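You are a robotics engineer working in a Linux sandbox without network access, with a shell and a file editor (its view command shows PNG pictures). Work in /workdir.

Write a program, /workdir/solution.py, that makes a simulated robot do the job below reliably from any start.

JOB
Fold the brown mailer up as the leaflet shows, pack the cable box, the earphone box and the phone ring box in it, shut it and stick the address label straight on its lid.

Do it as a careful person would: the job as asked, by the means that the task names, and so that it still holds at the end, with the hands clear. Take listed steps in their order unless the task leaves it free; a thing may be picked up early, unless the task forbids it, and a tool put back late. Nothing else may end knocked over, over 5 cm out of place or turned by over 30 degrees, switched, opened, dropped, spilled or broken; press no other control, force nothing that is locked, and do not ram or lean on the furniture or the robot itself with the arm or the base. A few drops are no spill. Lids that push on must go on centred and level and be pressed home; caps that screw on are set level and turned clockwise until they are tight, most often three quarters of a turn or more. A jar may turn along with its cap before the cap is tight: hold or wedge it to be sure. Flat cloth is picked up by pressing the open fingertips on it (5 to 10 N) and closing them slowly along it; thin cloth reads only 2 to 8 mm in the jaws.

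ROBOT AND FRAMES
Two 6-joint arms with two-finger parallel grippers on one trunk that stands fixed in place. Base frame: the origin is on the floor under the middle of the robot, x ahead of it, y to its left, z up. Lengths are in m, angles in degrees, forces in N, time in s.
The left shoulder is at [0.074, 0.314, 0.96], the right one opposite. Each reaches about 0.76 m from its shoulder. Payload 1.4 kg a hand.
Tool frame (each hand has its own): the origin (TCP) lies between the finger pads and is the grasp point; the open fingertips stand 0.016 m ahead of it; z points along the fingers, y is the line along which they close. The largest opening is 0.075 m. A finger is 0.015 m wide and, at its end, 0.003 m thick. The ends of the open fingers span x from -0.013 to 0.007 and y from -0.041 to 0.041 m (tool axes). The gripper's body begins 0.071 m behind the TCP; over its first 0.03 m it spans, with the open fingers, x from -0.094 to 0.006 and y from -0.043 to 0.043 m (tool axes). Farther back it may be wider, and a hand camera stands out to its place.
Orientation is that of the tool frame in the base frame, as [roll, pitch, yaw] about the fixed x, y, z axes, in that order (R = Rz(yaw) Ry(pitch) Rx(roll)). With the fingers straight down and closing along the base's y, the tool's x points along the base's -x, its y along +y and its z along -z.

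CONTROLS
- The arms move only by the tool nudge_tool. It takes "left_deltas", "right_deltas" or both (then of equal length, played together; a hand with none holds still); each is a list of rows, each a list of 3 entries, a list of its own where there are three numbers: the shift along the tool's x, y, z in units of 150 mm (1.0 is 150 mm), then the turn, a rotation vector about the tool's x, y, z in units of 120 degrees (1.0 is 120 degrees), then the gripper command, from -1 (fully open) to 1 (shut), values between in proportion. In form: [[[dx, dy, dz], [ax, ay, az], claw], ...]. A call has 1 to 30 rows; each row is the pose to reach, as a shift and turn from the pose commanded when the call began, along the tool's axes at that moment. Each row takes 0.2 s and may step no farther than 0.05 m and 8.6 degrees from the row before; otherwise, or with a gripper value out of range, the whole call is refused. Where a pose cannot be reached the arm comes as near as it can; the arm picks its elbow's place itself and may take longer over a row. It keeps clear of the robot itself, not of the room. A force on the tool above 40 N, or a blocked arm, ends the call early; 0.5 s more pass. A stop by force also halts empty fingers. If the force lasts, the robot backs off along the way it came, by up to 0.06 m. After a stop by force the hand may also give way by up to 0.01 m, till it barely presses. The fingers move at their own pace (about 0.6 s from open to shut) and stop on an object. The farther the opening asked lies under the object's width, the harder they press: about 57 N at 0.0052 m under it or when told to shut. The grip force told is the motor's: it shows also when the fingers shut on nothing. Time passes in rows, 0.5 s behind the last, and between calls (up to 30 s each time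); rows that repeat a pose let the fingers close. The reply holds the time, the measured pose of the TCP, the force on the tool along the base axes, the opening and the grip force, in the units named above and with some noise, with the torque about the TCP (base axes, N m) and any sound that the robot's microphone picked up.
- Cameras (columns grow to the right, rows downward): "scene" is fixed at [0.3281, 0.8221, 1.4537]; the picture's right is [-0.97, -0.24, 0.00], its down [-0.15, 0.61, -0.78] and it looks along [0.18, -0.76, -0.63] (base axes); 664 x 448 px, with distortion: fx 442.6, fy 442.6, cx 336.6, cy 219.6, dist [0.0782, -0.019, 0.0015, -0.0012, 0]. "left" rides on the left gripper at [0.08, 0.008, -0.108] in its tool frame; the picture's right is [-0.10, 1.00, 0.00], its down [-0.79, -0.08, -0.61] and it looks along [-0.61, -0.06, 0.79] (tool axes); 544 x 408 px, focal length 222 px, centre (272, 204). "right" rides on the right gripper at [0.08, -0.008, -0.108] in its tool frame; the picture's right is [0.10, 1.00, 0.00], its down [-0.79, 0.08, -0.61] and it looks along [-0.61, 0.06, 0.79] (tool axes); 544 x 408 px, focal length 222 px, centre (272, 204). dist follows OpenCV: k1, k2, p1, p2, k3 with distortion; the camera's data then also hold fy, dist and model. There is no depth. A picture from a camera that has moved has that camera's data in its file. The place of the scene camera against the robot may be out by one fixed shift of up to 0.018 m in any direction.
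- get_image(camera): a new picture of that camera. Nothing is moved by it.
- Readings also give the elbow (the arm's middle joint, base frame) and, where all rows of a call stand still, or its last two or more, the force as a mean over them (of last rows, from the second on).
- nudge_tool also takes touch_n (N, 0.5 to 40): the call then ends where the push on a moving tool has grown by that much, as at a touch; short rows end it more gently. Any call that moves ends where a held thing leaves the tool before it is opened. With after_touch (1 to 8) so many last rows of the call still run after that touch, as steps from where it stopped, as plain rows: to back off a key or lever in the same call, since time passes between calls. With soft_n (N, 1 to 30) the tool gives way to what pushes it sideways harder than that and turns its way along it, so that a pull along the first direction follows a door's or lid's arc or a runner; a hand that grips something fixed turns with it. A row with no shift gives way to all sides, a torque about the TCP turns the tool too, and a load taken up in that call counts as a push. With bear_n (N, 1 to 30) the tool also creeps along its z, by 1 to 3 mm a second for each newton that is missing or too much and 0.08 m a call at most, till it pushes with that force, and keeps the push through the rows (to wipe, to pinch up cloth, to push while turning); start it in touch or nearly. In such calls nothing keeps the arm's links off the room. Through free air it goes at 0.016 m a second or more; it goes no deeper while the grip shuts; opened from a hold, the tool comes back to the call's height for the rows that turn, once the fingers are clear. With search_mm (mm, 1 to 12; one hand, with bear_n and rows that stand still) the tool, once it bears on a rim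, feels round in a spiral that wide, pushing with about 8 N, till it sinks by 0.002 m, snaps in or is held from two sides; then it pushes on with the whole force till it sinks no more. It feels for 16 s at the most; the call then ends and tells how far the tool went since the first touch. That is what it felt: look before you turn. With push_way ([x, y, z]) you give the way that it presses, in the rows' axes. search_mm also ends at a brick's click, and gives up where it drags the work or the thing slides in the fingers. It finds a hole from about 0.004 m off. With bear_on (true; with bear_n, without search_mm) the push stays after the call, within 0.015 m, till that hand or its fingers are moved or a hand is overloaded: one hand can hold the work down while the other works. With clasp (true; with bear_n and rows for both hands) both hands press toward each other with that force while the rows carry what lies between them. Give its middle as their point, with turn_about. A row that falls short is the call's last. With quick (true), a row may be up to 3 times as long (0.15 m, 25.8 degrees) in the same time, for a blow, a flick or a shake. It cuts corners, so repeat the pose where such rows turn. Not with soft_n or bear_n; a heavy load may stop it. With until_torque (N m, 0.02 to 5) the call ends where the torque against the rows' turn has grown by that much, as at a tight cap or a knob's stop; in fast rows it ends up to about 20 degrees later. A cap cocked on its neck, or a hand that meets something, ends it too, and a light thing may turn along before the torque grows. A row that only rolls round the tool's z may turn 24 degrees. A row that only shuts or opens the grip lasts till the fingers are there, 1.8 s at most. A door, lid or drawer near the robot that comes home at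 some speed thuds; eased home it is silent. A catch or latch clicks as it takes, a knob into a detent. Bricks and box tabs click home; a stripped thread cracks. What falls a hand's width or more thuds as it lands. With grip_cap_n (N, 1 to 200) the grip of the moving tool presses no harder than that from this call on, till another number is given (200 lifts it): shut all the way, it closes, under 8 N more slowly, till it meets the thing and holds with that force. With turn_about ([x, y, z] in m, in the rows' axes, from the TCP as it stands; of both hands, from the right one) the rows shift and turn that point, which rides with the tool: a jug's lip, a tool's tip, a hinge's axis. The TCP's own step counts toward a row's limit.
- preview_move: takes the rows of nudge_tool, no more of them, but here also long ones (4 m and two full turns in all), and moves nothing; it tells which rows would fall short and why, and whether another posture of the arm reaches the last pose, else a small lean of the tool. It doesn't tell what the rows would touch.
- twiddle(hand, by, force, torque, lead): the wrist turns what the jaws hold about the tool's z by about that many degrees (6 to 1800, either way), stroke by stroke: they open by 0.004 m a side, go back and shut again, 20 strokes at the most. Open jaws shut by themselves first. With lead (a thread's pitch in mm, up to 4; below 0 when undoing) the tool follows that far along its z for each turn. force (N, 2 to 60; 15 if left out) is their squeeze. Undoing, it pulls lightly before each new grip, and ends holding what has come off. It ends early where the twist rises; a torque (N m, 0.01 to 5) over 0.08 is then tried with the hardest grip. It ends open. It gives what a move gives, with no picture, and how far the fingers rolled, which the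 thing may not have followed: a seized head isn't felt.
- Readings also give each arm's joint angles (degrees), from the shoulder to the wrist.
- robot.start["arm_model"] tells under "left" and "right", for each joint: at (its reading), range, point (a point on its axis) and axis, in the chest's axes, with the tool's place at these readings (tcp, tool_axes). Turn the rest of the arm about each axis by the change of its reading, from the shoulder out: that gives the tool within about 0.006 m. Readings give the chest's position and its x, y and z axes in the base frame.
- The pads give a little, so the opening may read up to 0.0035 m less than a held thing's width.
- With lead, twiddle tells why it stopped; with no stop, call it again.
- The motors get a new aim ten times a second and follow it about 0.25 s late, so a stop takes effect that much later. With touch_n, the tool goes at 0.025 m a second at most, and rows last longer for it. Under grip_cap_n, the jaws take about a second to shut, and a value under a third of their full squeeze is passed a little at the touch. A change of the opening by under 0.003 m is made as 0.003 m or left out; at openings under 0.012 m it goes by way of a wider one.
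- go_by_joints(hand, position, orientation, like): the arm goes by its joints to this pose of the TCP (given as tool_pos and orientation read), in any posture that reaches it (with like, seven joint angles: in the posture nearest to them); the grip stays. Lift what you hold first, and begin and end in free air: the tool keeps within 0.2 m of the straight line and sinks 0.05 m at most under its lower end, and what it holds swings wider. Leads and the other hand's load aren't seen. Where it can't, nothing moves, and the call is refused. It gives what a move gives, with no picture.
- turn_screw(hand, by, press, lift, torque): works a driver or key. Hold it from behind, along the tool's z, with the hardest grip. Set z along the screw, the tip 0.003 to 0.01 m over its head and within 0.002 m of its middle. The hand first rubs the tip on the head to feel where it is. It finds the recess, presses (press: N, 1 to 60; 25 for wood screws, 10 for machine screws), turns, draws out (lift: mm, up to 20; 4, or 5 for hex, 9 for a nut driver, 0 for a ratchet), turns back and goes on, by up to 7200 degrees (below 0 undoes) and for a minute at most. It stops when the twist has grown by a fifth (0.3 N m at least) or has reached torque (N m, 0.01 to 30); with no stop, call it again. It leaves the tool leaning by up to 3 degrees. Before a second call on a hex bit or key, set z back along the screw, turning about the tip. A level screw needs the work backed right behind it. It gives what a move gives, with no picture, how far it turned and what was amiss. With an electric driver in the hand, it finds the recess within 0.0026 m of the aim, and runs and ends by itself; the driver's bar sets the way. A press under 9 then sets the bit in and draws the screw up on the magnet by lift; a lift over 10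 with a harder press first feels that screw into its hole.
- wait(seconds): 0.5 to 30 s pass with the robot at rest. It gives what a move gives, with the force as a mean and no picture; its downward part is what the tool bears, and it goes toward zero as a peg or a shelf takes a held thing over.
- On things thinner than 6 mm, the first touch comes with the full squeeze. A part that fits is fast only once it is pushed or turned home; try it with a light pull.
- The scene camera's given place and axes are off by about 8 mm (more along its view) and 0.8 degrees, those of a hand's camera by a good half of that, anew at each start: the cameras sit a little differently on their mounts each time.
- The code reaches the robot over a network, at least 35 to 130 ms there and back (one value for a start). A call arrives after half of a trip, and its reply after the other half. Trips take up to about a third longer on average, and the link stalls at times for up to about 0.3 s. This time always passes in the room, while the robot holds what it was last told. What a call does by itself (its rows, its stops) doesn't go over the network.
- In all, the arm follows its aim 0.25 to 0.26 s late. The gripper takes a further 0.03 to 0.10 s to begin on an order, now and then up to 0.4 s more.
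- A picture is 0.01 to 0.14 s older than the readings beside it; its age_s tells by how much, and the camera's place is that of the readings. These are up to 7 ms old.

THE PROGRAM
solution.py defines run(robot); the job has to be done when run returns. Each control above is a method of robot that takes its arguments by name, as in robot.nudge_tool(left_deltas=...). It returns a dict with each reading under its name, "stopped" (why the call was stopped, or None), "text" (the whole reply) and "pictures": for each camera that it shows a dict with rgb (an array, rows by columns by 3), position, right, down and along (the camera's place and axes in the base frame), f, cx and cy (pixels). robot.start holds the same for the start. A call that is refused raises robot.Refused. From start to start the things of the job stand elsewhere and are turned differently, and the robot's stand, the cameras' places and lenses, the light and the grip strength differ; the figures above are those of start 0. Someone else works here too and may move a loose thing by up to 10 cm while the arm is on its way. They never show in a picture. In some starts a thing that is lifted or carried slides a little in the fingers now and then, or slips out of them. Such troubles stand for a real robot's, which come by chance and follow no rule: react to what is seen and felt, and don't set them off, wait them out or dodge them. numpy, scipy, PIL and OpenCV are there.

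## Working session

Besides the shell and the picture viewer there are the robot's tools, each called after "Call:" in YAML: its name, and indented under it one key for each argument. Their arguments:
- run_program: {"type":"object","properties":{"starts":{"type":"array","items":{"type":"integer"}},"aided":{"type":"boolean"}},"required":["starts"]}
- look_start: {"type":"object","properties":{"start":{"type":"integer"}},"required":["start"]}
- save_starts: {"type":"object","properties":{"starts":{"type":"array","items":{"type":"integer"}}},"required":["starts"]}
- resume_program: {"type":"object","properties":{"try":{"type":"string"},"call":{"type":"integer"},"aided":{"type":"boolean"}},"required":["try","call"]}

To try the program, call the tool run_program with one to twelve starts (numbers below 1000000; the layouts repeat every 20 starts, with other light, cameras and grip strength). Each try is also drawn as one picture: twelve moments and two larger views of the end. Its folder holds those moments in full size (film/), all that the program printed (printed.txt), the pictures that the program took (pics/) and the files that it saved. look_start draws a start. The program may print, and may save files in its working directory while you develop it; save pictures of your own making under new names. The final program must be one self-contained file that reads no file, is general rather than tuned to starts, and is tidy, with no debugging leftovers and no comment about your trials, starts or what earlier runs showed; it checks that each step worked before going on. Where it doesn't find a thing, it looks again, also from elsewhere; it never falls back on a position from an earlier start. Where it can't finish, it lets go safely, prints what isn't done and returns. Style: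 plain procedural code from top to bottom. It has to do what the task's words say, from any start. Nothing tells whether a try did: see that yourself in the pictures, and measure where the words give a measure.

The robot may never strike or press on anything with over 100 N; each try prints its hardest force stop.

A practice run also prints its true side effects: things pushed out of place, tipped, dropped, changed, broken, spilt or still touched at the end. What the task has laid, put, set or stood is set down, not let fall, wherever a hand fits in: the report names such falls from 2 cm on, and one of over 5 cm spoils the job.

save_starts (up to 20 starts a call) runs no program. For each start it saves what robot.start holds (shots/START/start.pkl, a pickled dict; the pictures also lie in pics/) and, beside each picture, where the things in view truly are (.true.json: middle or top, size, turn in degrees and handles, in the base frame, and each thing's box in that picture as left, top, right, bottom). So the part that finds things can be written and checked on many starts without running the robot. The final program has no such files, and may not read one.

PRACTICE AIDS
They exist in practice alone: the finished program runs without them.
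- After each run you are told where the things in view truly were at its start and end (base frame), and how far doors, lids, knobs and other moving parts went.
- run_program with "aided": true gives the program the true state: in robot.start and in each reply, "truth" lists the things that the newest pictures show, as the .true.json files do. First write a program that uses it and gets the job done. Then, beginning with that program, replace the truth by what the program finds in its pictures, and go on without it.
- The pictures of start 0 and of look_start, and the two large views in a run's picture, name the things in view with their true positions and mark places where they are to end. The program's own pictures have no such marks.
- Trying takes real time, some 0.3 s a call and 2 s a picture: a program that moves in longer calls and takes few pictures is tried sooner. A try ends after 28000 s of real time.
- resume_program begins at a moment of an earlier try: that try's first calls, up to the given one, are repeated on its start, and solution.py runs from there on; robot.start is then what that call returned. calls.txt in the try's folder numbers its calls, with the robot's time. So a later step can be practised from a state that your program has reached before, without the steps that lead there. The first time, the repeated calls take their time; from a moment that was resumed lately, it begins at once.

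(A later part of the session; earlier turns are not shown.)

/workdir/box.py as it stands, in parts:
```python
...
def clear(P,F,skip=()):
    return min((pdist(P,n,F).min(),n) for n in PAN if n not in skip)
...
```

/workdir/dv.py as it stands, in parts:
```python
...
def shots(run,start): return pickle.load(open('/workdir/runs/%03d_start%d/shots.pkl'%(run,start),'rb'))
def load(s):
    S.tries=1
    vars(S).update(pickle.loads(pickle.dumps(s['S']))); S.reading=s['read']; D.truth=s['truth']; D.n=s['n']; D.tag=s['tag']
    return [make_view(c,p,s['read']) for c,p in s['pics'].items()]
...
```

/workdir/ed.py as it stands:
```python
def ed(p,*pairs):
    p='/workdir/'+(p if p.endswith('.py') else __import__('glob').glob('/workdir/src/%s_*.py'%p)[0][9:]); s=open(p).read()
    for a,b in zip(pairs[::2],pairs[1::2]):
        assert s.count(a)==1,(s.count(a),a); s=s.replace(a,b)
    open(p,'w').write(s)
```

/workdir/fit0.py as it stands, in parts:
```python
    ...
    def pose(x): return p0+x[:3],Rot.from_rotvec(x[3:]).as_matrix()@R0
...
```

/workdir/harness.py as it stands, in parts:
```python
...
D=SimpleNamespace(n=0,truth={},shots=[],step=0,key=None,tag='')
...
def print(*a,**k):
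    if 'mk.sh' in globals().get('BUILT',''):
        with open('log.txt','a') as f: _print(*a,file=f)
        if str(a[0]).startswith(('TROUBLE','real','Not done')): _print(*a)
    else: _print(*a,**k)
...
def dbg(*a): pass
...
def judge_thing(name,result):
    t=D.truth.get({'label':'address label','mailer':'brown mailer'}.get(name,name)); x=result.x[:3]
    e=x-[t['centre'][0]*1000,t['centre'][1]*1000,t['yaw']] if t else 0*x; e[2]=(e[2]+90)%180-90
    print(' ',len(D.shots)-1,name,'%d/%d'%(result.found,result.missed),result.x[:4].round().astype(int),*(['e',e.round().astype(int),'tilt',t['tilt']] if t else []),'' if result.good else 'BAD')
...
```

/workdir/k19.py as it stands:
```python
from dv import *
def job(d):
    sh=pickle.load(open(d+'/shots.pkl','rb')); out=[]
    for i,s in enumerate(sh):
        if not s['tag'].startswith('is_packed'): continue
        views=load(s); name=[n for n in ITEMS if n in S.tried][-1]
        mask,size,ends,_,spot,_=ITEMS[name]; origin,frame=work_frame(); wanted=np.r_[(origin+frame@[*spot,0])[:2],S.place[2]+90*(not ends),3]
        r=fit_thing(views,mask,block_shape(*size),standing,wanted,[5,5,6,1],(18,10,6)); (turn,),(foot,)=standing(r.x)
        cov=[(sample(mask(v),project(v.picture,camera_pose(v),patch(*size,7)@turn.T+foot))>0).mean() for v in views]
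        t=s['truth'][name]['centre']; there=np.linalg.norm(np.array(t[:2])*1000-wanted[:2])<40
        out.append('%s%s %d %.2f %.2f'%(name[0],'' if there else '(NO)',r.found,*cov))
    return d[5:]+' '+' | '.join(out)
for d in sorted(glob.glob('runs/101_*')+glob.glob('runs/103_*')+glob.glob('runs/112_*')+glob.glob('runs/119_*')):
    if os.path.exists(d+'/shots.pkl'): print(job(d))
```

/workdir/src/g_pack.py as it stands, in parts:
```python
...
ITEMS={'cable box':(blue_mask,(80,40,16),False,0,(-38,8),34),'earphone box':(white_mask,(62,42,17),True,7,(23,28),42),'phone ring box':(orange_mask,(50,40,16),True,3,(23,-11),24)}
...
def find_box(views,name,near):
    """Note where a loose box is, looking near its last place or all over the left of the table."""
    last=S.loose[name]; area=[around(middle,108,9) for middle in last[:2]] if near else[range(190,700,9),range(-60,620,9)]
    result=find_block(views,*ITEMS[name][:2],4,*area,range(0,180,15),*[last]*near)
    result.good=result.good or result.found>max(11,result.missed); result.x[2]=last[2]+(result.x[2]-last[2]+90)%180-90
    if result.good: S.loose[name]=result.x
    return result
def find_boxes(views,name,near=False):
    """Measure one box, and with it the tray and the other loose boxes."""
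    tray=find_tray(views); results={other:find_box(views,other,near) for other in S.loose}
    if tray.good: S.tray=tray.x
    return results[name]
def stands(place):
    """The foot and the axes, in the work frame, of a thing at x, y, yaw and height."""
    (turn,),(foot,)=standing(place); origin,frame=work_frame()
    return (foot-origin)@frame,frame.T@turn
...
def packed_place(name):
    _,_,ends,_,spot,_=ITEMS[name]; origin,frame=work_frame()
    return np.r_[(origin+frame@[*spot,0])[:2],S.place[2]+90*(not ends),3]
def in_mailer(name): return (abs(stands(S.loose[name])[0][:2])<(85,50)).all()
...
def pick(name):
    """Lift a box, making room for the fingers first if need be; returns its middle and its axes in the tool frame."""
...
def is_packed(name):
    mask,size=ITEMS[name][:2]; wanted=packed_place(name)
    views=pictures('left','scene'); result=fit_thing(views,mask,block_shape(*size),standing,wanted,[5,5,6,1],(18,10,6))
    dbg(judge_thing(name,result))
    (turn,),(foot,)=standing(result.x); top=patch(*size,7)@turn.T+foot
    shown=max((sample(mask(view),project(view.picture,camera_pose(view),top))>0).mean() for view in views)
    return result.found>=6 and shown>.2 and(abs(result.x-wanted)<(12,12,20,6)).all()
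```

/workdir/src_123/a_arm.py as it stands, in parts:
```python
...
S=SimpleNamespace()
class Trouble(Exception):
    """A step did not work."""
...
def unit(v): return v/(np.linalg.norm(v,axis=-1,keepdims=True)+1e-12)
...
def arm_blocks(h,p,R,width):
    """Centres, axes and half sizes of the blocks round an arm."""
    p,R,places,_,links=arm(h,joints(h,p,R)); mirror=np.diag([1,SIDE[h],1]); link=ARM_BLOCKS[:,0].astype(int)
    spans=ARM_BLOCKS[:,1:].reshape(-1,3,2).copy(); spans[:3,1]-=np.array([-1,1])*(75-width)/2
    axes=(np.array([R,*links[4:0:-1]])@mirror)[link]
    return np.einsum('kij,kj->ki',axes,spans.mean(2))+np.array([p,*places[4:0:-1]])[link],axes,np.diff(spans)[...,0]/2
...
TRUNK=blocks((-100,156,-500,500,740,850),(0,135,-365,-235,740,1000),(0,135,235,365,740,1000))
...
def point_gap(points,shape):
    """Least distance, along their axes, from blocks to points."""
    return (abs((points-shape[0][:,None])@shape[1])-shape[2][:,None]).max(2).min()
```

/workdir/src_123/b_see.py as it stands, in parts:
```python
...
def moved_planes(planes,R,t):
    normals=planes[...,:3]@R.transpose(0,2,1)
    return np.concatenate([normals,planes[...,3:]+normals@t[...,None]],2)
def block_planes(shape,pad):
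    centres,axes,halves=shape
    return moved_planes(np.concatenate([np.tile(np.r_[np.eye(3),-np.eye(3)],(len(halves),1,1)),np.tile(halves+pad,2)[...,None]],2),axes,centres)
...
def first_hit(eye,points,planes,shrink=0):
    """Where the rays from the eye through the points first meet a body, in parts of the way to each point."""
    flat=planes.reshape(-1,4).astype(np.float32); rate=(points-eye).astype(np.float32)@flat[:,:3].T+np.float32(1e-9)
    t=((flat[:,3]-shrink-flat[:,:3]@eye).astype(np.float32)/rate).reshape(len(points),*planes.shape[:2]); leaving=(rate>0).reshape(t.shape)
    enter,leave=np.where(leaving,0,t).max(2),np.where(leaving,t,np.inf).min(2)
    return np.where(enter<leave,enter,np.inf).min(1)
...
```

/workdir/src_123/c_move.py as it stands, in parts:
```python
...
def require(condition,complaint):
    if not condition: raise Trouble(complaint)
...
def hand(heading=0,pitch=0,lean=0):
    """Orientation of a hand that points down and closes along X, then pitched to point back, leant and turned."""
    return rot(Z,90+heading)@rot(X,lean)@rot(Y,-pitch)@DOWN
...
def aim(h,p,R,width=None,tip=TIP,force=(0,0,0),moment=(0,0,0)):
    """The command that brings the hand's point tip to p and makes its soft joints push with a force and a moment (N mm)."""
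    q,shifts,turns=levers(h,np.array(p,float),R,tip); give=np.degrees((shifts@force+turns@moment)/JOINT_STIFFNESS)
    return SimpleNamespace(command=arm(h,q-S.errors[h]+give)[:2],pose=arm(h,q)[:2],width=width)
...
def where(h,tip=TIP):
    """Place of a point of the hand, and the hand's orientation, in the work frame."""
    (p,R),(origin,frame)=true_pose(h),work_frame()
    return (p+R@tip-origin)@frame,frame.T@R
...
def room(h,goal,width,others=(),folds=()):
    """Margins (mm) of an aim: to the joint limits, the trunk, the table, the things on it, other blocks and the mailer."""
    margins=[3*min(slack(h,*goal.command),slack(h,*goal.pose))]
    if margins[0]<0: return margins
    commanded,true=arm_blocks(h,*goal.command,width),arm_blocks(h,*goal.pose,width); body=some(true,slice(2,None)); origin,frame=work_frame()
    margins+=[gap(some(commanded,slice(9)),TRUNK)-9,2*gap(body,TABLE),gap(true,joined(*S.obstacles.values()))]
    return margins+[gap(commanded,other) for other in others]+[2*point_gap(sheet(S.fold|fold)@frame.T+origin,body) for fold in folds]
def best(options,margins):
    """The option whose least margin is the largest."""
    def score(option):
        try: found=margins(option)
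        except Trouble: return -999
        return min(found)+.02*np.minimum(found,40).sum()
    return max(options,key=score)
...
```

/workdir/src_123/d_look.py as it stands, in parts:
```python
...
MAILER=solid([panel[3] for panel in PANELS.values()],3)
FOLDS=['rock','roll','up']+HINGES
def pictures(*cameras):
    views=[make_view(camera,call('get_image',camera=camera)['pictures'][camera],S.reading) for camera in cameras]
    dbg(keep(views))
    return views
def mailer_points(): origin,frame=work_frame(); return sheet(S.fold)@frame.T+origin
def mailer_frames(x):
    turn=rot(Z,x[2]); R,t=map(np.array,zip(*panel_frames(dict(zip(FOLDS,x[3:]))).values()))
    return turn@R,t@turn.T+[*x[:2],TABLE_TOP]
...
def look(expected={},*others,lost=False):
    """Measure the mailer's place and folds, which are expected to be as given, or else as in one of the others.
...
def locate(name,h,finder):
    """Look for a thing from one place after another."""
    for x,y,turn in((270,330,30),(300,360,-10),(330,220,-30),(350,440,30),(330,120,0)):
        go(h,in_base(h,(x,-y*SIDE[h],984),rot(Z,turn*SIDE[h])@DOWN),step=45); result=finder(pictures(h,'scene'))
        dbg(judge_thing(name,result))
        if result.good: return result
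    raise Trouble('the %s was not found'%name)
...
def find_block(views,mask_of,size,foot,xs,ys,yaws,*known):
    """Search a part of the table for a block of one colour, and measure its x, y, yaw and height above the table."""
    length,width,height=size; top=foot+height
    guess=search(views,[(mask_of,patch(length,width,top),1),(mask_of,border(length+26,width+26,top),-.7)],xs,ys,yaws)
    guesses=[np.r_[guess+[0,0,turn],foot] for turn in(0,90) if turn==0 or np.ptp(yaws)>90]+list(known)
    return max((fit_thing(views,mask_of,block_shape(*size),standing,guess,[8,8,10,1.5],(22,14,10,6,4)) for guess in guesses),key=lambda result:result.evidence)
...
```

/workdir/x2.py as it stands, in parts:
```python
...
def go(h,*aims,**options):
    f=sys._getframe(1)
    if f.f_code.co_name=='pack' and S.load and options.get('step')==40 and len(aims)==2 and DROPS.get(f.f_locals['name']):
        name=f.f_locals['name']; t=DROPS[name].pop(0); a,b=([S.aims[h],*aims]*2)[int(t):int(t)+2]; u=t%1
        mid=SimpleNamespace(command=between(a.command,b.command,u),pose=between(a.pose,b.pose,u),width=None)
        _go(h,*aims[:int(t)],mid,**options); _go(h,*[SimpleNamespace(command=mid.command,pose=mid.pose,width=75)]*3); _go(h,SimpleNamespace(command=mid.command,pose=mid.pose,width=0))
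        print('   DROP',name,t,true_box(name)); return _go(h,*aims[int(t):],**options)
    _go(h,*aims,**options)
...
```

```bash
cd /workdir && sed -n '35,64p' src/f_walls.py; head -8 runs/126_start301/printed.txt; tail -30 runs/126_start301/calls.txt | grep -v preview | head -0; grep -n "" runs/126_start301/trace.txt | sed -n '55,75p' | cut -c1-100
```

```text
def is_shut(): return S.fold['lid']+S.fold['back']>175
def drag(goal):
    """Slide the flat or the shut mailer toward a place under two fingers."""
    start=S.place; spots=[(60,0,61)] if is_shut() else[(100,10,3)]+[(100,75,3),(100,165,3)]*int(S.fold['back']<4)
    def margins(option):
        (x,y,z),heading,pitch=option; found=[]
        for place in(goal,start):
            work_at(*place); aims={h:aim(h,(x*s,y,z),hand(heading*s,pitch),force=-8*Z) for h,s in SIDE.items()}
            found+=room('left',aims['left'],0,[],[{}])+room('right',aims['right'],0,[arm_blocks('left',*aims['left'].pose,0)],[{}])
        return found
    (x,y,z),heading,pitch=best(itertools.product(spots,(20,45,70,95),(10,20,30)),margins); work_at(*start)
    def both(height,**push): return {h:[aim(h,(x*s,y,z+height),hand(heading*s,pitch),0,**push)] for h,s in SIDE.items()}
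    move(both(87),step=40); look()
    if np.linalg.norm(S.place-start)>8: return
    move(both(9),step=40); move(both(0,force=-8*Z),step=4)
    start=S.place; poses={h:where(h) for h in HANDS}; paths={h:[] for h in HANDS}; t=np.linspace(1/8,1,8)[:,None]; points=sheet(S.fold)
    routes=[start+(goal-start)*t**power+detour*np.sin(np.pi*t**.5)*Y for detour in(0,-35,35) for power in itertools.product((1,.5,2),repeat=3)]
    for place in best(routes,lambda route:[min(clearance(points,place),15) for place in route]):
        last=S.place; work_at(*place)
        for h,(p,R) in poses.items():
            way=8*(np.r_[place[:2]-last[:2],0]+(rot(Z,place[2])-rot(Z,last[2]))@p)@work_frame()[1]
            paths[h].append(aim(h,p,R,force=4.5*way/(np.linalg.norm(way)+3)-8*Z))
    move(paths,step=12); move({h:[aim(h,where(h)[0]+up*Z,where(h)[1]) for up in(3,100)] for h in HANDS},step=25); look()
def slide(goal):
    for _ in range(5):
        if(abs(S.place-goal)<(8,8,3)).all(): break
        drag(goal)
    require((abs(S.place-goal)<(15,15,6)).all(),'the mailer does not lie square'); park(*HANDS)
def carry(h,goal):
    S.box_place=goal; go(h,holding(h,{'up':6})); work_at(*goal); go(h,holding(h,{'up':6}),holding(h,{},-2*Z),step=15); look()
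resumed /workdir/st/n_641.00_-0_-0.pkl
== 15 pack cable box call 658 t 642
  0 cable box 56/0 [447 449 -22   5] e [ 9 -3  0] tilt 0 
   way cable box (-90, 34, 0) margin 70 room 31
  1 cable box 41/1 [446 449 -22   5] e [ 8 -3  0] tilt 0 
   heard thud
   DROP cable box 0.3 mailer frame [-433.   18.   29.] yaw 74 tilt 0; tray frame [-11. -10.]
pack, try 1: the cable box slipped out.
55:828 locate:528 l [-186  -54  235] F[-1 -2  0] w74.7 r [ 262 -123  235] F[ 0 -1  0] w0.0
56:833 park:478 l [-396 -106  233] F[0 0 0] w74.7 r [ 261 -123  235] F[ 1 -1  0] w0.0
57:838 pack:959 l [  1 -16 126] F[-2 -2  0] w74.7 r [ 264 -120  235] F[1 0 0] w0.0
58:847 pack:960 l [-233  -32  127] F[1 2 0] w74.7 r [ 262 -123  235] F[0 0 0] w0.0
59:849 locate:528 l [-398 -106  233] F[-1 -1 -1] w74.7 r [ 262 -123  235] F[-1  0  0] w0.0
60:853 locate:528 l [-427  -77  234] F[ 0 -1 -1] w74.7 r [ 262 -123  235] F[ 0 -1  0] w0.0
61:857 locate:528 l [-285  -50  235] F[-1 -2 -1] w74.7 r [ 262 -123  235] F[ 0 -1  0] w0.0
62:861 locate:528 l [-503  -21  234] F[-1  1  1] w74.7 r [ 262 -123  235] F[ 0  0 -1] w0.0
63:865 locate:528 l [-187  -51  235] F[-2 -1 -2] w74.7 r [ 262 -123  235] F[-1  0  1] w0.0
64:873 park:478 l [-397 -104  236] F[0 2 2] w74.7 r [ 262 -123  235] F[-1  0  0] w0.0
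```

```bash
cd /workdir && python3 - <<'E'
from ed import ed
ed('b',"return SimpleNamespace(camera=camera,picture=picture,light","return SimpleNamespace(camera=camera,picture=picture,screen=np.zeros((0,1,4)),light",
'''"""A picture with its log brightness, its two log colour ratios and the joint angles that go with it."""''',
'''"""A picture with its log brightness, its two log colour ratios, the joint angles, and bodies that screen the view."""''',
"return np.where(enter<leave,enter,np.inf).min(1)","return np.where(enter<leave,enter,np.inf).min(1,initial=np.inf)",
"    seen=seen[first_hit(eye,middle[seen],planes,.3)>1-1/depth[seen]]\n","    seen=seen[first_hit(eye,middle[seen],planes,.3)>1-1/depth[seen]]; seen=seen[first_hit(eye,middle[seen],view.screen)>1]\n",
"hit=first_hit(pose[0],rays,planes); covered=np.isfinite(hit)","covered=first_hit(pose[0],rays,planes)<first_hit(pose[0],rays,view.screen)",
"shown=first_hit(pose[0],places,block_planes(S.obstacles.get('leaflet',TRUNK),0))>1\n","shown=first_hit(pose[0],places,block_planes(S.obstacles.get('leaflet',TRUNK),0))>1\n        shown&=first_hit(pose[0],places+20*Z,view.screen)>1\n")
ed('d',"def fit_mailer(",'''def screened(views):
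    """The views, with the mailer's standing panels noted as hiding what lies behind them."""
    for view in views: view.screen=moved_planes(MAILER.planes,*mailer_frames(np.r_[S.place,[S.fold[name] for name in FOLDS]]))[1:]
    return views
def fit_mailer(''')
ed('g',"""    result=find_block(views,*ITEMS[name][:2],4,*area,range(0,180,15),*[last]*near)
""","""    def measured(foot,*known): return find_block(screened(views),*ITEMS[name][:2],foot,*area,range(0,180,15),*known)
    result=measured(4,*[last]*near)
    if result.x[3]>8: result=max(result,measured(21),key=lambda result:result.evidence)
""",
"views=pictures('left','scene'); result=fit_thing","views=screened(pictures('left','scene')); result=fit_thing",
"def pack(name):",'''def slide_box(name,goal):
    """Slide a box to a place under two fingertips."""
    h='left'; start=S.loose[name]; change=(goal-start)*[1,1,1,0]; change[2]=(change[2]+90)%180-90; card=mailer_points()
    def touching(t,way,up=0,**push):
        foot,axes=stands(start+t*change)
        return aim(h,foot+(ITEMS[name][1][2]+up)*Z,axes@hand(*way),18,**push)
    def margins(way):
        aims=[touching(t,way,up) for t,up in((0,80),(0,0),(.5,0),(1,0),(1,80))]
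        return [min(*room(h,goal,18)[:2],3*point_gap(card,arm_blocks(h,*goal.pose,18))) for goal in aims]
    way=best(itertools.product(range(0,360,20),(10,20,30)),margins); force=2*unit(stands(start+change)[0]-stands(start)[0])-5*Z
    dbg(print('   slide',name,start,change,way,np.round(margins(way))))
    require(min(margins(way))>-6,'the %s is out of reach'%name)
    go(h,touching(0,way,80),touching(0,way,9),step=30); go(h,touching(0,way,force=-5*Z),step=4)
    go(h,*[touching(t,way,force=force) for t in(.25,.5,.75,1)],step=8); p,R=where(h); go(h,aim(h,p+3*Z,R),touching(1,way,80),step=25)
def put_right(name):
    """If a box is in the mailer already, see that it lies in its place; returns whether it is there."""
    h='left'
    for _ in range(4):
        go(h,aim(h,(0,-15,125),hand(0,20),75),step=40); look()
        if is_packed(name): return True
        S.loose[name]=np.r_[S.place,3]; result=find_box(pictures(h,'scene'),name,True)
        dbg(judge_thing(name,result))
        if not(result.good and in_mailer(name)): return False
        slide_box(name,packed_place(name))
    raise Trouble('the %s does not slide into its place'%name)
def pack(name):''',
"""        S.load=None; S.way_back.clear(); seen=False
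        if name in S.tried:
            go(h,side,aim(h,(0,-15,125),hand(0,20),75),step=40); look(); packed=is_packed(name); S.loose[name]=np.r_[S.place,3]
            seen=find_box(pictures(h,'scene'),name,True).good and in_mailer(name); go(h,side,step=40)
            if packed: del S.loose[name]; return
        S.tried.add(name)
        if not seen: locate(name,h,lambda views:find_boxes(views,name))
        S.load=pick(name)
""","""        S.load=None; S.way_back.clear()
        if name in S.tried:
            go(h,side,step=40); packed=put_right(name); go(h,side,step=40)
            if packed: del S.loose[name]; return
        S.tried.add(name); locate(name,h,lambda views:find_boxes(views,name)); S.load=pick(name)
""")
E
cat > k23.py <<'E'
from dv import *
sh=shots(126,301)
for i in (19,20,23,25,5,6,12,13,7,8):
    s=sh[i]; views=load(s); name='cable box'; S.loose[name]=np.r_[S.place,3] if i not in(7,8) else S.loose[name]
    t=time.time(); r=find_box(views,name,i!=7); D.shots=[0]*(i+1); print(s['tag'],end=' '); judge_thing(name,r)
E
python3 k23.py; sed -i 's/views=load(s); name=\[n/views=screened(load(s)); name=[n/; s/r.found,\*cov/r.found,r.missed,*cov/; s/%d %.2f %.2f/%d\/%d %.2f %.2f/' k19.py; python3 k19.py
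```

```text
is_packed<pack   19 cable box 14/2 [396  -8   1   4] e [ 7 -4 -1] tilt 180 
pack   20 cable box 13/2 [396  -8   1   4] e [ 7 -4 -1] tilt 180 
locate<pack   23 cable box 13/0 [395 -11   1   3] e [ 6 -7 -1] tilt 180 
locate<pack   25 cable box 11/0 [390  -7   1   4] e [ 1 -3 -1] tilt 180 
is_packed<pack   5 cable box 0/8 [ 275 -166  -90    4] e [-117 -542  -75] tilt 0 BAD
pack   6 cable box 0/8 [ 275 -166  -90    4] e [-117 -542  -75] tilt 0 BAD
is_packed<pack   12 cable box 35/7 [ 343   68 -177    0] e [  9 -12  -1] tilt 0 
pack   13 cable box 35/7 [ 343   68 -177    0] e [  9 -12  -1] tilt 0 
locate<pack   7 cable box 49/0 [400 372 -16  22] e [ 8 -4 -1] tilt 0 
grasp<pick<pack   8 cable box 37/7 [401 371 -15  21] e [ 9 -5  0] tilt 0 
101_start22 c 16/10 0.43 0.04 | e 35/2 1.00 1.00 | p 29/0 0.59 1.00
101_start24 c 16/0 0.45 0.00 | e(NO) 0/20 0.00 0.00 | e(NO) 3/18 0.00 0.00
101_start25 
101_start27 c 15/2 0.55 0.00 | e 15/1 0.98 0.29 | p 9/1 0.78 0.00
101_start29 c 14/2 0.55 0.00 | e 15/1 1.00 0.14 | p 11/0 0.63 0.00
101_start31 c 15/13 0.55 0.00 | e 32/3 1.00 1.00 | p 29/2 0.39 1.00
101_start32 c 14/2 0.49 0.00 | e 15/1 1.00 0.14 | p 11/0 0.78 0.00
101_start33 c 15/2 0.49 0.00 | e 13/0 0.88 0.08 | p 10/1 0.63 0.02
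101_start34 c 14/2 0.45 0.00 | e 15/0 1.00 0.33 | p 11/0 0.65 0.02
101_start36 c 23/5 0.45 0.16 | e 28/1 1.00 0.69 | p 19/0 0.71 0.47
101_start37 c 15/10 0.53 0.00 | e 32/0 1.00 1.00 | p 24/0 0.71 1.00
101_start39 c 16/9 0.55 0.02 | e 32/5 0.96 1.00 | p 23/0 0.69 0.92
103_start103 c 25/6 0.47 0.31 | e 31/8 0.96 0.98 | p 31/2 0.51 1.00
103_start114 c 16/0 0.51 0.00 | e 16/0 0.98 0.08 | p 12/0 0.78 0.00
103_start200 c 20/10 0.47 0.08 | e 44/1 1.00 1.00 | p 41/0 0.51 1.00
103_start202 c 17/2 0.65 0.08 | e 14/3 0.86 0.37 | p 11/0 0.53 0.00
103_start207 
103_start209 
103_start211 c 14/11 0.53 0.00 | e 32/1 1.00 1.00 | p 23/0 0.67 0.98
103_start212 c 24/4 0.41 0.37 | e 35/5 1.00 1.00 | p 26/1 0.73 1.00
103_start213 c 18/7 0.45 0.08 | e 31/1 0.98 1.00 | p 16/0 0.73 0.61
103_start215 c 17/1 0.55 0.00 | e(NO) 0/24 0.00 0.00 | e 16/0 1.00 0.20 | p 11/0 0.78 0.00
103_start216 c 17/0 0.53 0.00 | e 15/2 1.00 0.24 | p 12/0 0.71 0.00
103_start219 c 14/8 0.55 0.00 | e 31/1 1.00 1.00 | p 30/0 0.67 1.00
112_start200 c 21/7 0.39 0.08 | e 42/2 1.00 1.00 | p 38/0 0.57 1.00
112_start207 c 16/0 0.55 0.00 | e 23/1 1.00 0.39 | p 10/0 0.76 0.00
112_start209 c 16/0 0.49 0.02 | e 16/0 0.98 0.88 | p 15/0 0.63 0.67
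112_start216 c 17/0 0.47 0.00 | e 22/1 1.00 0.41 | p 11/0 0.69 0.00
112_start301 c 14/2 0.57 0.00 | e 32/0 0.98 1.00 | p 18/1 0.73 0.92
112_start304 c 16/0 0.47 0.00 | e 15/4 1.00 0.35 | p 11/0 0.73 0.00
112_start305 c 14/2 0.45 0.00 | e 15/1 1.00 0.00 | p 10/0 0.73 0.00
112_start306 c 28/2 0.47 0.43 | e 33/5 1.00 1.00 | p 32/1 0.73 1.00
112_start308 c 20/2 0.57 0.16 | e 20/2 1.00 0.29 | p 11/0 0.76 0.06
112_start310 c 14/2 0.49 0.00 | e 14/0 0.94 0.00 | p 10/0 0.57 0.00
112_start317 c 25/7 0.45 0.18 | e 36/1 0.96 1.00 | p 33/0 0.55 1.00
112_start318 c 15/2 0.47 0.10 | e 16/1 1.00 0.39 | p 11/0 0.76 0.00
119_start409 c 17/0 0.55 0.04 | e(NO) 2/25 0.00 0.00 | e 14/0 1.00 0.69 | p 14/1 0.78 0.51
```

```bash
cd /workdir; ls; cat src/g_pack.py; cat mx.sh x2.py
```

```text
__pycache__
bound.pkl
box.py
build.py
c1.py
c2.py
c3.py
c4.py
c5.py
cal.py
cal_10.json
cal_7.json
chk.py
d1.py
d2.py
d3.py
d4.py
d5.py
d6.py
dev.py
dr.sh
dry.py
ds.py
dv.py
e1.py
e2.py
e3.py
e4.py
e5.py
e6.py
e7.py
ed.py
err.pkl
f1.py
f2.py
f3.py
f4.py
f5.py
f6.py
f7.py
final.py
fit0.py
g1.py
g2.py
g3.py
g4.py
g5.py
geo.py
geo0.py
h1.py
h2.py
h3.py
harness.py
k1.py
k10.py
k11.py
k12.py
k13.py
k14.py
k15.py
k16.py
k16a.log
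k17.py
k18.py
k19.py
k2.py
k20.py
k21.py
k22.py
k23.py
k3.py
k4.py
k5.py
k6.py
k7.py
k8.py
k9.py
kin.py
last.py
lay.py
lib.py
m1.py
m10.pkl
m2.py
m3.py
mk.sh
mkst.py
mont.py
mx.sh
new.pkl
obst.pkl
old.pkl
p1.py
pics
pv.py
r1.txt
r2.txt
rect.py
reh.py
rr.sh
runs
shots
sm.sh
snap
solution.py
solution_dev.py
sph.npy
src
src_093
src_101
src_103
src_112
src_113
src_123
st
start0
steps.py
steps_old.py
t.py
t1.py
t2.py
t3.pkl
t3.py
t4.pkl
t4.py
t5.pkl
t5.py
t6.py
t7.py
t8.py
tex.npy
v
x0.py
x1.py
x2.py
x3.py
"## Packing"
"# Each box: its colour, its size, whether it is taken by its ends, how far ahead of the fingers its middle is, its place in the mailer and the hand's pitch there."
ITEMS={'cable box':(blue_mask,(80,40,16),False,0,(-38,8),34),'earphone box':(white_mask,(62,42,17),True,7,(23,28),42),'phone ring box':(orange_mask,(50,40,16),True,3,(23,-11),24)}
def ready_box():
    """Stand the box where it can be packed, far enough from the tray for the hand to work there."""
    def hardest(): return [('left',aim('left',(23,y,8),hand(0,pitch),width)) for y,pitch,width in((-14,28,56),(12,42,68))]+[('left',wall_grip('left',50,back)) for back in(0,75)]
    centres,axes,halves=S.obstacles['tray']; S.loose=dict.fromkeys(ITEMS,S.tray)
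    shift_box(clear_place((385,400),range(-80,80,10),(-90,-100,-110),{},hardest,(centres,axes,halves+[70,70,250])))
def find_box(views,name,near):
    """Note where a loose box is, looking near its last place or all over the left of the table."""
    last=S.loose[name]; area=[around(middle,108,9) for middle in last[:2]] if near else[range(190,700,9),range(-60,620,9)]
    def measured(foot,*known): return find_block(screened(views),*ITEMS[name][:2],foot,*area,range(0,180,15),*known)
    result=measured(4,*[last]*near)
    if result.x[3]>8: result=max(result,measured(21),key=lambda result:result.evidence)
    result.good=result.good or result.found>max(11,result.missed); result.x[2]=last[2]+(result.x[2]-last[2]+90)%180-90
    if result.good: S.loose[name]=result.x
    return result
def find_boxes(views,name,near=False):
    """Measure one box, and with it the tray and the other loose boxes."""
    tray=find_tray(views); results={other:find_box(views,other,near) for other in S.loose}
    if tray.good: S.tray=tray.x
    return results[name]
def stands(place):
    """The foot and the axes, in the work frame, of a thing at x, y, yaw and height."""
    (turn,),(foot,)=standing(place); origin,frame=work_frame()
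    return (foot-origin)@frame,frame.T@turn
def edge_points(size,place):
    foot,axes=stands(place)
    return block_shape(*size).pieces[:,0]@axes.T+foot
def packed_place(name):
    _,_,ends,_,spot,_=ITEMS[name]; origin,frame=work_frame()
    return np.r_[(origin+frame@[*spot,0])[:2],S.place[2]+90*(not ends),3]
def in_mailer(name): return (abs(stands(S.loose[name])[0][:2])<(85,50)).all()
def packing_ways(name):
    """The grips, as (turn from the box, pitch, lead of the box's middle), with which a box goes into its place."""
    _,_,ends,ahead,_,wanted=ITEMS[name]
    return [(turn-90*ends,pitch,ahead) for turn in(-90,90) for pitch in range(wanted-20,38,5)]
def all_ways(name):
    length,width,_=ITEMS[name][1]; turns={-90:length,90:length}|({0:width,180:width} if length<70 else{})
    return [(turn,pitch,k*(turns[turn]/2-12)) for turn in turns for pitch in(5,15,25,35) for k in(-1,0,1)]
def box_grip(name,place,way):
    """A grip on a box at a place: the fingertips, the hand's orientation, the width held and the room beside it."""
    turn,pitch,ahead=way; foot,axes=stands(place); axes=axes@rot(Z,turn); p,R=foot+axes@[0,-ahead,6],axes@hand(0,pitch)
    things=[((256,156,14),S.tray)]+[(ITEMS[other][1],S.loose.get(other,packed_place(other))) for other in ITEMS if other!=name]
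    points=np.vstack([sheet(S.fold),*[edge_points(size,at) for size,at in things]])
    x,y,z=((points[points[:,2]>9]-p)@R).T; width=ITEMS[name][1][turn%180>0]
    return SimpleNamespace(p=p,R=R,width=width,room=abs(y[(abs(x+6)<20)&(abs(z+21)<23)]).min(initial=99)-width/2)
def grip_opening(grip): return min(grip.width+np.clip(grip.room-4,8,24),75)
def grip_margins(name,place,way):
    h='left'; grip=box_grip(name,place,way); width=grip_opening(grip); card=mailer_points(); back=50*grip.R[:,2]
    aims=[aim(h,grip.p+up,grip.R) for up in(0*Z,30*Z-back,90*Z-back)]
    free=[min(*np.add(room(h,goal,width)[:2],(0,15)),point_gap(card,arm_blocks(h,*goal.pose,width))) for goal in aims]
    return free+[8*(grip.room-13),70-2*abs(way[1]-ITEMS[name][5])-2*max(abs(way[2])-7,0)]
def free_way(name,place,ways):
    """The best of these grips on a box at a place, and its least margin."""
    way=best(ways,lambda way:grip_margins(name,place,way))
    try: return way,min(grip_margins(name,place,way))
    except Trouble: return way,-99
def grasp(name,ways):
    """Close the left hand on a box in one of these ways and return it, or return None if none is free."""
    h='left'
    for _ in range(4):
        last=S.loose[name]; way,margin=free_way(name,last,ways)
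        dbg(print('   way',name,way,'margin %.0f'%margin,'room %.0f'%box_grip(name,last,way).room))
        if margin<0: return None
        grip=box_grip(name,last,way); high=aim(h,grip.p+30*Z-50*grip.R[:,2],grip.R,grip_opening(grip))
        go(h,offset(high,40*Z),high,step=40); go(h,aim(h,grip.p+30*Z,grip.R),step=20); result=find_boxes(pictures(h,'scene'),name,True)
        dbg(judge_thing(name,result))
        require(result.good or in_mailer(name),'the %s was not seen from close by'%name)
        if result.good: adopt(result)
        grip=box_grip(name,S.loose[name],way); p,R=grip.p,grip.R
        if np.linalg.norm((S.loose[name]-last)[:3])<10 and grip.room>10: break
        go(h,high,offset(high,40*Z))
    else: raise Trouble('the %s does not lie still'%name)
    trim=settle(h,p+20*Z,R,grip_opening(grip))*[1,1,0]; go(h,aim(h,p+trim,R),step=8); go(h,*[aim(h,p+trim,R,0)]*2,grip_cap_n=12)
    require(-5<opening(h)-grip.width<1.5,'the %s is not between the fingers'%name)
    return way
def lift_box(grip):
    h='left'; way=[aim(h,grip.p+up,grip.R) for up in(0*Z,65*Z,80*Z-40*grip.R[:,2])]
    S.way_back[h]=way[::-1]; go(h,*way[1:],step=25); require(opening(h)>grip.width-6,'the box slipped out')
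def set_aside(name):
    """Lay a box across the tray where there is most room, if it can be taken at all."""
    h='left'; way=grasp(name,all_ways(name))
    if not way: return False
    grip=box_grip(name,S.loose[name],way); lift_box(grip)
    def margins(place):
        apart=[np.linalg.norm((place-at)[:2])-48 for other,at in S.loose.items() if other!=name]
        turned=angle_between(grip.R,box_grip(name,place,way).R)
        return apart+grip_margins(name,place,way)+[free_way(name,place,packing_ways(name))[1],135-turned]
    place=best([S.tray+[*along*rot(Z,S.tray[2])[:2,0],turn,5] for along in range(-84,85,12) for turn in(-90,90)],margins)
    goal=box_grip(name,place,way); p,R=goal.p,goal.R
    dbg(print('   set aside',name,place,np.round(margins(place))))
    go(h,aim(h,p+80*Z-40*R[:,2],R),aim(h,p+25*Z,R),step=30); go(h,aim(h,p,R),step=8)
    require(opening(h)>grip.width-6,'the box slipped out'); S.loose[name]=place; S.way_back.clear()
    go(h,*[aim(h,p+up,R,min(grip.width+10,75)) for up in(0*Z,0*Z,30*Z,80*Z-40*R[:,2])],step=20,grip_cap_n=200)
    return True
def pick(name):
    """Lift a box, making room for the fingers first if need be; returns its middle and its axes in the tool frame."""
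    h='left'
    for _ in range(3):
        way=grasp(name,packing_ways(name))
        if way: break
        nearest=sorted(S.loose,key=lambda other:np.linalg.norm((S.loose[other]-S.loose[name])[:2]))[:1 if in_mailer(name) else 2]
        require(any(set_aside(other) for other in nearest),'the %s does not lie free'%name)
    else: raise Trouble('no room was made for the %s'%name)
    (tool,R),(foot,axes)=where(h,0*Z),stands(S.loose[name]); grip=box_grip(name,S.loose[name],way); lift_box(grip)
    return (foot+ITEMS[name][1][2]/2*Z-tool)@R*[1,0,1],R.T@axes
def slide_box(name,goal):
    """Slide a box to a place under two fingertips."""
    h='left'; start=S.loose[name]; change=(goal-start)*[1,1,1,0]; change[2]=(change[2]+90)%180-90; card=mailer_points()
    def touching(t,way,up=0,**push):
        foot,axes=stands(start+t*change)
        return aim(h,foot+(ITEMS[name][1][2]+up)*Z,axes@hand(*way),18,**push)
    def margins(way):
        aims=[touching(t,way,up) for t,up in((0,80),(0,0),(.5,0),(1,0),(1,80))]
        return [min(*room(h,goal,18)[:2],3*point_gap(card,arm_blocks(h,*goal.pose,18))) for goal in aims]
    way=best(itertools.product(range(0,360,20),(10,20,30)),margins); force=2*unit(stands(start+change)[0]-stands(start)[0])-5*Z
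    dbg(print('   slide',name,start,change,way,np.round(margins(way))))
    require(min(margins(way))>-6,'the %s is out of reach'%name)
    go(h,touching(0,way,80),touching(0,way,9),step=30); go(h,touching(0,way,force=-5*Z),step=4)
    go(h,*[touching(t,way,force=force) for t in(.25,.5,.75,1)],step=8); p,R=where(h); go(h,aim(h,p+3*Z,R),touching(1,way,80),step=25)
def put_right(name):
    """If a box is in the mailer already, see that it lies in its place; returns whether it is there."""
    h='left'
    for _ in range(4):
        go(h,aim(h,(0,-15,125),hand(0,20),75),step=40); look()
        if is_packed(name): return True
        S.loose[name]=np.r_[S.place,3]; result=find_box(pictures(h,'scene'),name,True)
        dbg(judge_thing(name,result))
        if not(result.good and in_mailer(name)): return False
        slide_box(name,packed_place(name))
    raise Trouble('the %s does not slide into its place'%name)
def pack(name):
    h='left'; mask,size,ends,_,(x,y),pitch=ITEMS[name]; width=size[not ends]
    R=hand(0,pitch,-4*np.sign(x)*(y>0)); side=aim(h,(-230,-30,130),hand(0,20))
    if not S.load or opening(h)<width-6:
        S.load=None; S.way_back.clear()
        if name in S.tried:
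            go(h,side,step=40); packed=put_right(name); go(h,side,step=40)
            if packed: del S.loose[name]; return
        S.tried.add(name); locate(name,h,lambda views:find_boxes(views,name)); S.load=pick(name)
    go(h,side,aim(h,(x,-30,125),R),step=40); require(opening(h)>width-6,'the %s slipped out'%name); look()
    middle,axes=held_block(h,pictures(h),mask,size,*S.load); p=np.array([x,y,4+abs(R@axes)[2]@size/2])
    go(h,aim(h,p+70*Z-10*Y,R,tip=middle),step=20); go(h,*[aim(h,p+step,R,tip=middle) for step in((0,-10,17),(0,-2,3),(0,0,0))],step=10)
    require(opening(h)>width-6,'the %s slipped out'%name); S.load=None; S.way_back.clear()
    go(h,*[aim(h,p+step,R,width+6,middle) for step in((0,0,0),(0,0,0),(0,0,20),(0,-30-y,110))],step=20,grip_cap_n=200); look()
    require(is_packed(name),'the %s does not lie in its place'%name); del S.loose[name]; go(h,side,step=40)
def is_packed(name):
    mask,size=ITEMS[name][:2]; wanted=packed_place(name)
    views=screened(pictures('left','scene')); result=fit_thing(views,mask,block_shape(*size),standing,wanted,[5,5,6,1],(18,10,6))
    dbg(judge_thing(name,result))
    (turn,),(foot,)=standing(result.x); top=patch(*size,7)@turn.T+foot
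    shown=max((sample(mask(view),project(view.picture,camera_pose(view),top))>0).mean() for view in views)
    return result.found>=6 and shown>.2 and(abs(result.x-wanted)<(12,12,20,6)).all()
#!/bin/bash
cd /workdir; (echo "DROPS_=$1"; cat x2.py) > x3.py; ./mk.sh ${2:-17},True x3.py
# forced drops along the carry
import random
DROPS=dict(DROPS_)
_go=go
def true_box(name):
    for c in('scene','left','right'): call('get_image',camera=c)
    t=D.truth[name]; p=(np.array(t['centre'])*1000-work_frame()[0])@work_frame()[1]; tr=D.truth['picking tray']
    q=(np.array(t['centre'])-tr['centre'])@rot(Z,tr['yaw'])*1000
    return 'mailer frame %s yaw %.0f tilt %.0f; tray frame %s%s'%(p.round(),(t['yaw']-S.place[2]+90)%180-90,t['tilt'],q[:2].round(),'' if t['t']>D.n-3 else ' (old)')
def go(h,*aims,**options):
    f=sys._getframe(1)
    if f.f_code.co_name=='pack' and S.load and options.get('step')==40 and len(aims)==2 and DROPS.get(f.f_locals['name']):
        name=f.f_locals['name']; t=DROPS[name].pop(0); a,b=([S.aims[h],*aims]*2)[int(t):int(t)+2]; u=t%1
        mid=SimpleNamespace(command=between(a.command,b.command,u),pose=between(a.pose,b.pose,u),width=None)
        _go(h,*aims[:int(t)],mid,**options); _go(h,*[SimpleNamespace(command=mid.command,pose=mid.pose,width=75)]*3); _go(h,SimpleNamespace(command=mid.command,pose=mid.pose,width=0))
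        print('   DROP',name,t,true_box(name)); return _go(h,*aims[int(t):],**options)
    _go(h,*aims,**options)
_restore=restore
def restore(robot):
    k=_restore(robot); c,a,hf=S.obstacles['tray']; S.tray=np.r_[c[0,:2],np.degrees(np.arctan2(a[0,1,0],a[0,0,0])),0]; S.loose=dict.fromkeys(list(ITEMS)[max(k-15,0):],S.tray)
    return k
STEPS=[(globals()[f.__name__],*a) for f,*a in STEPS]
```

```bash
cd /workdir; ./mx.sh "{'cable box':[1.99],'earphone box':[.1,1.7],'phone ring box':[1.9]}" 17; wc -l solution.py; cat src/i_run.py; cat sm.sh; cat mk.sh
```

```text
1318 solution.py
"## The job"
STEPS=[(calibrate,),(survey,),(square_up,),(lift_flap,),(push_flap,),(fold_back,),(fold_front,),(press_walls,),*[(step,h) for h in HANDS for step in(fold_ears,crease_side,roll_side)],(ready_box,),*[(pack,name) for name in ITEMS],(ready_lid,),(fold_flap,),(fold_wing,'right'),(fold_wing,'left'),(shut_lid,),(stick_label,)]
def begin(robot):
    vars(S).update(robot=robot,reading=robot.start,tries=1,aims={},clicked=False,grips={},locked={},load=None,way_back={},labelled=False,tried=set(),stirred={},worked=set(),guesses=[],flat_place=None,box_place=None,fold=dict.fromkeys(FOLDS,0),mounts={},wood={},obstacles={})
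    S.errors={camera:np.zeros(6) for camera in CAMERAS}; S.usual=np.zeros(18); S.doubt=np.diag(np.r_[[1.2]*12,[8]*3,[.7]*3]**2); work_at(0,0,0)
    for h in HANDS: stand_still(h)
def back_away(h):
    """Draw a hand back along its fingers and up; a box in the left hand stays in it."""
    s=SIDE[h]; p,R=where(h); width=S.aims[h].width if opening(h)<1 or h=='left' and S.load else min(opening(h)+14,75)
    def path(way,last):
        back=p-way*R[:,2]; up=np.maximum(back,(-999,-999,110)); out=np.maximum(up*[s,1,1],(180,-999,160))*[s,1,1]
        return [aim(h,spot,R,width) for spot in(p,p,back,up)]+[aim(h,out,last,width)]
    def margins(option): return [min(room(h,goal,width)[:2]) for goal in path(*option)]+[5+option[0]/10-(option[1] is not R)]
    go(h,*path(*best(itertools.product((60,40,20,0),(R,hand(45*s,30))),margins)),step=20)
def withdraw():
    """Let go of the mailer and take both hands away from it."""
    for h in HANDS[::-1]:
        try:
            let_go(h)
            if where(h)[0][2]<200 or abs(where(h)[0][0])<180: back_away(h)
        except Trouble as trouble: print('The %s hand did not get clear: %s.'%(h,trouble))
    park(*HANDS)
    dbg(print('   sync',*[(S.aims[h].command[0]-read_pose(h,S.reading)[0]).round() for h in HANDS]))
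def attempt(step,*arguments):
    """Do a step; where it does not work, stand back, see how things are and try again."""
    S.worked=set()
    for tries in range(1,6):
        S.tries=min(tries,3)
        try:
            if tries>1:
                withdraw()
                if S.place.any(): look(lost=True)
            put_back()
            return step(*arguments)
        except Trouble as trouble:
            print('%s, try %d: %s.'%(step.__name__,tries,trouble))
            dbg(snag(trouble))
    raise Trouble('%s did not work'%step.__name__)
def give_up():
    """Put back what is in the hands and stand clear."""
    try:
        withdraw()
        for h,way in S.way_back.items():
            go(h,*way,step=15); width=min(opening(h)+14,75)
            go(h,*[SimpleNamespace(**vars(goal)|{'width':width}) for goal in(way[-1],*way[::-1])],step=15); park(h)
    except Trouble as trouble: print('The hands did not get clear: %s.'%trouble)
def run(robot):
    begin(robot)
    for k,step in enumerate(STEPS):
        try: attempt(*step)
        except Trouble:
            give_up(); print('Not done:',', '.join(' '.join([job.__name__.replace('_',' '),*parts]) for job,*parts in STEPS[k:]))
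            return
    print('The mailer is folded, packed, shut and labelled.')
#!/bin/bash
# summary of a batch
for d in runs/$1_start*; do echo -n "${d#runs/}: "; grep -hE "try [0-9]|label off|put back|did not get|edged|stop .*limit|tilt [0-9]+$" $d/log.txt | sed -E 's/ +/ /g' | cut -c1-${2:-90} | tr '\n' ';' | cut -c1-${3:-600}; echo; done | grep .
#!/bin/bash
# usage: mk.sh "args of dev_run" [override.py]
cd /workdir; mkdir -p snap; n=snap/$(date +%d%H%M%S).py; cat src/[a-z]_*.py harness.py $2 > $n; if [ -z "$2" ]; then echo "BUILT='mk.sh'" >> $n; fi; echo "def run(robot): dev_run(robot,$1)" >> $n; cp $n solution.py; python3 -c "import ast;ast.parse(open('solution.py').read())"
```

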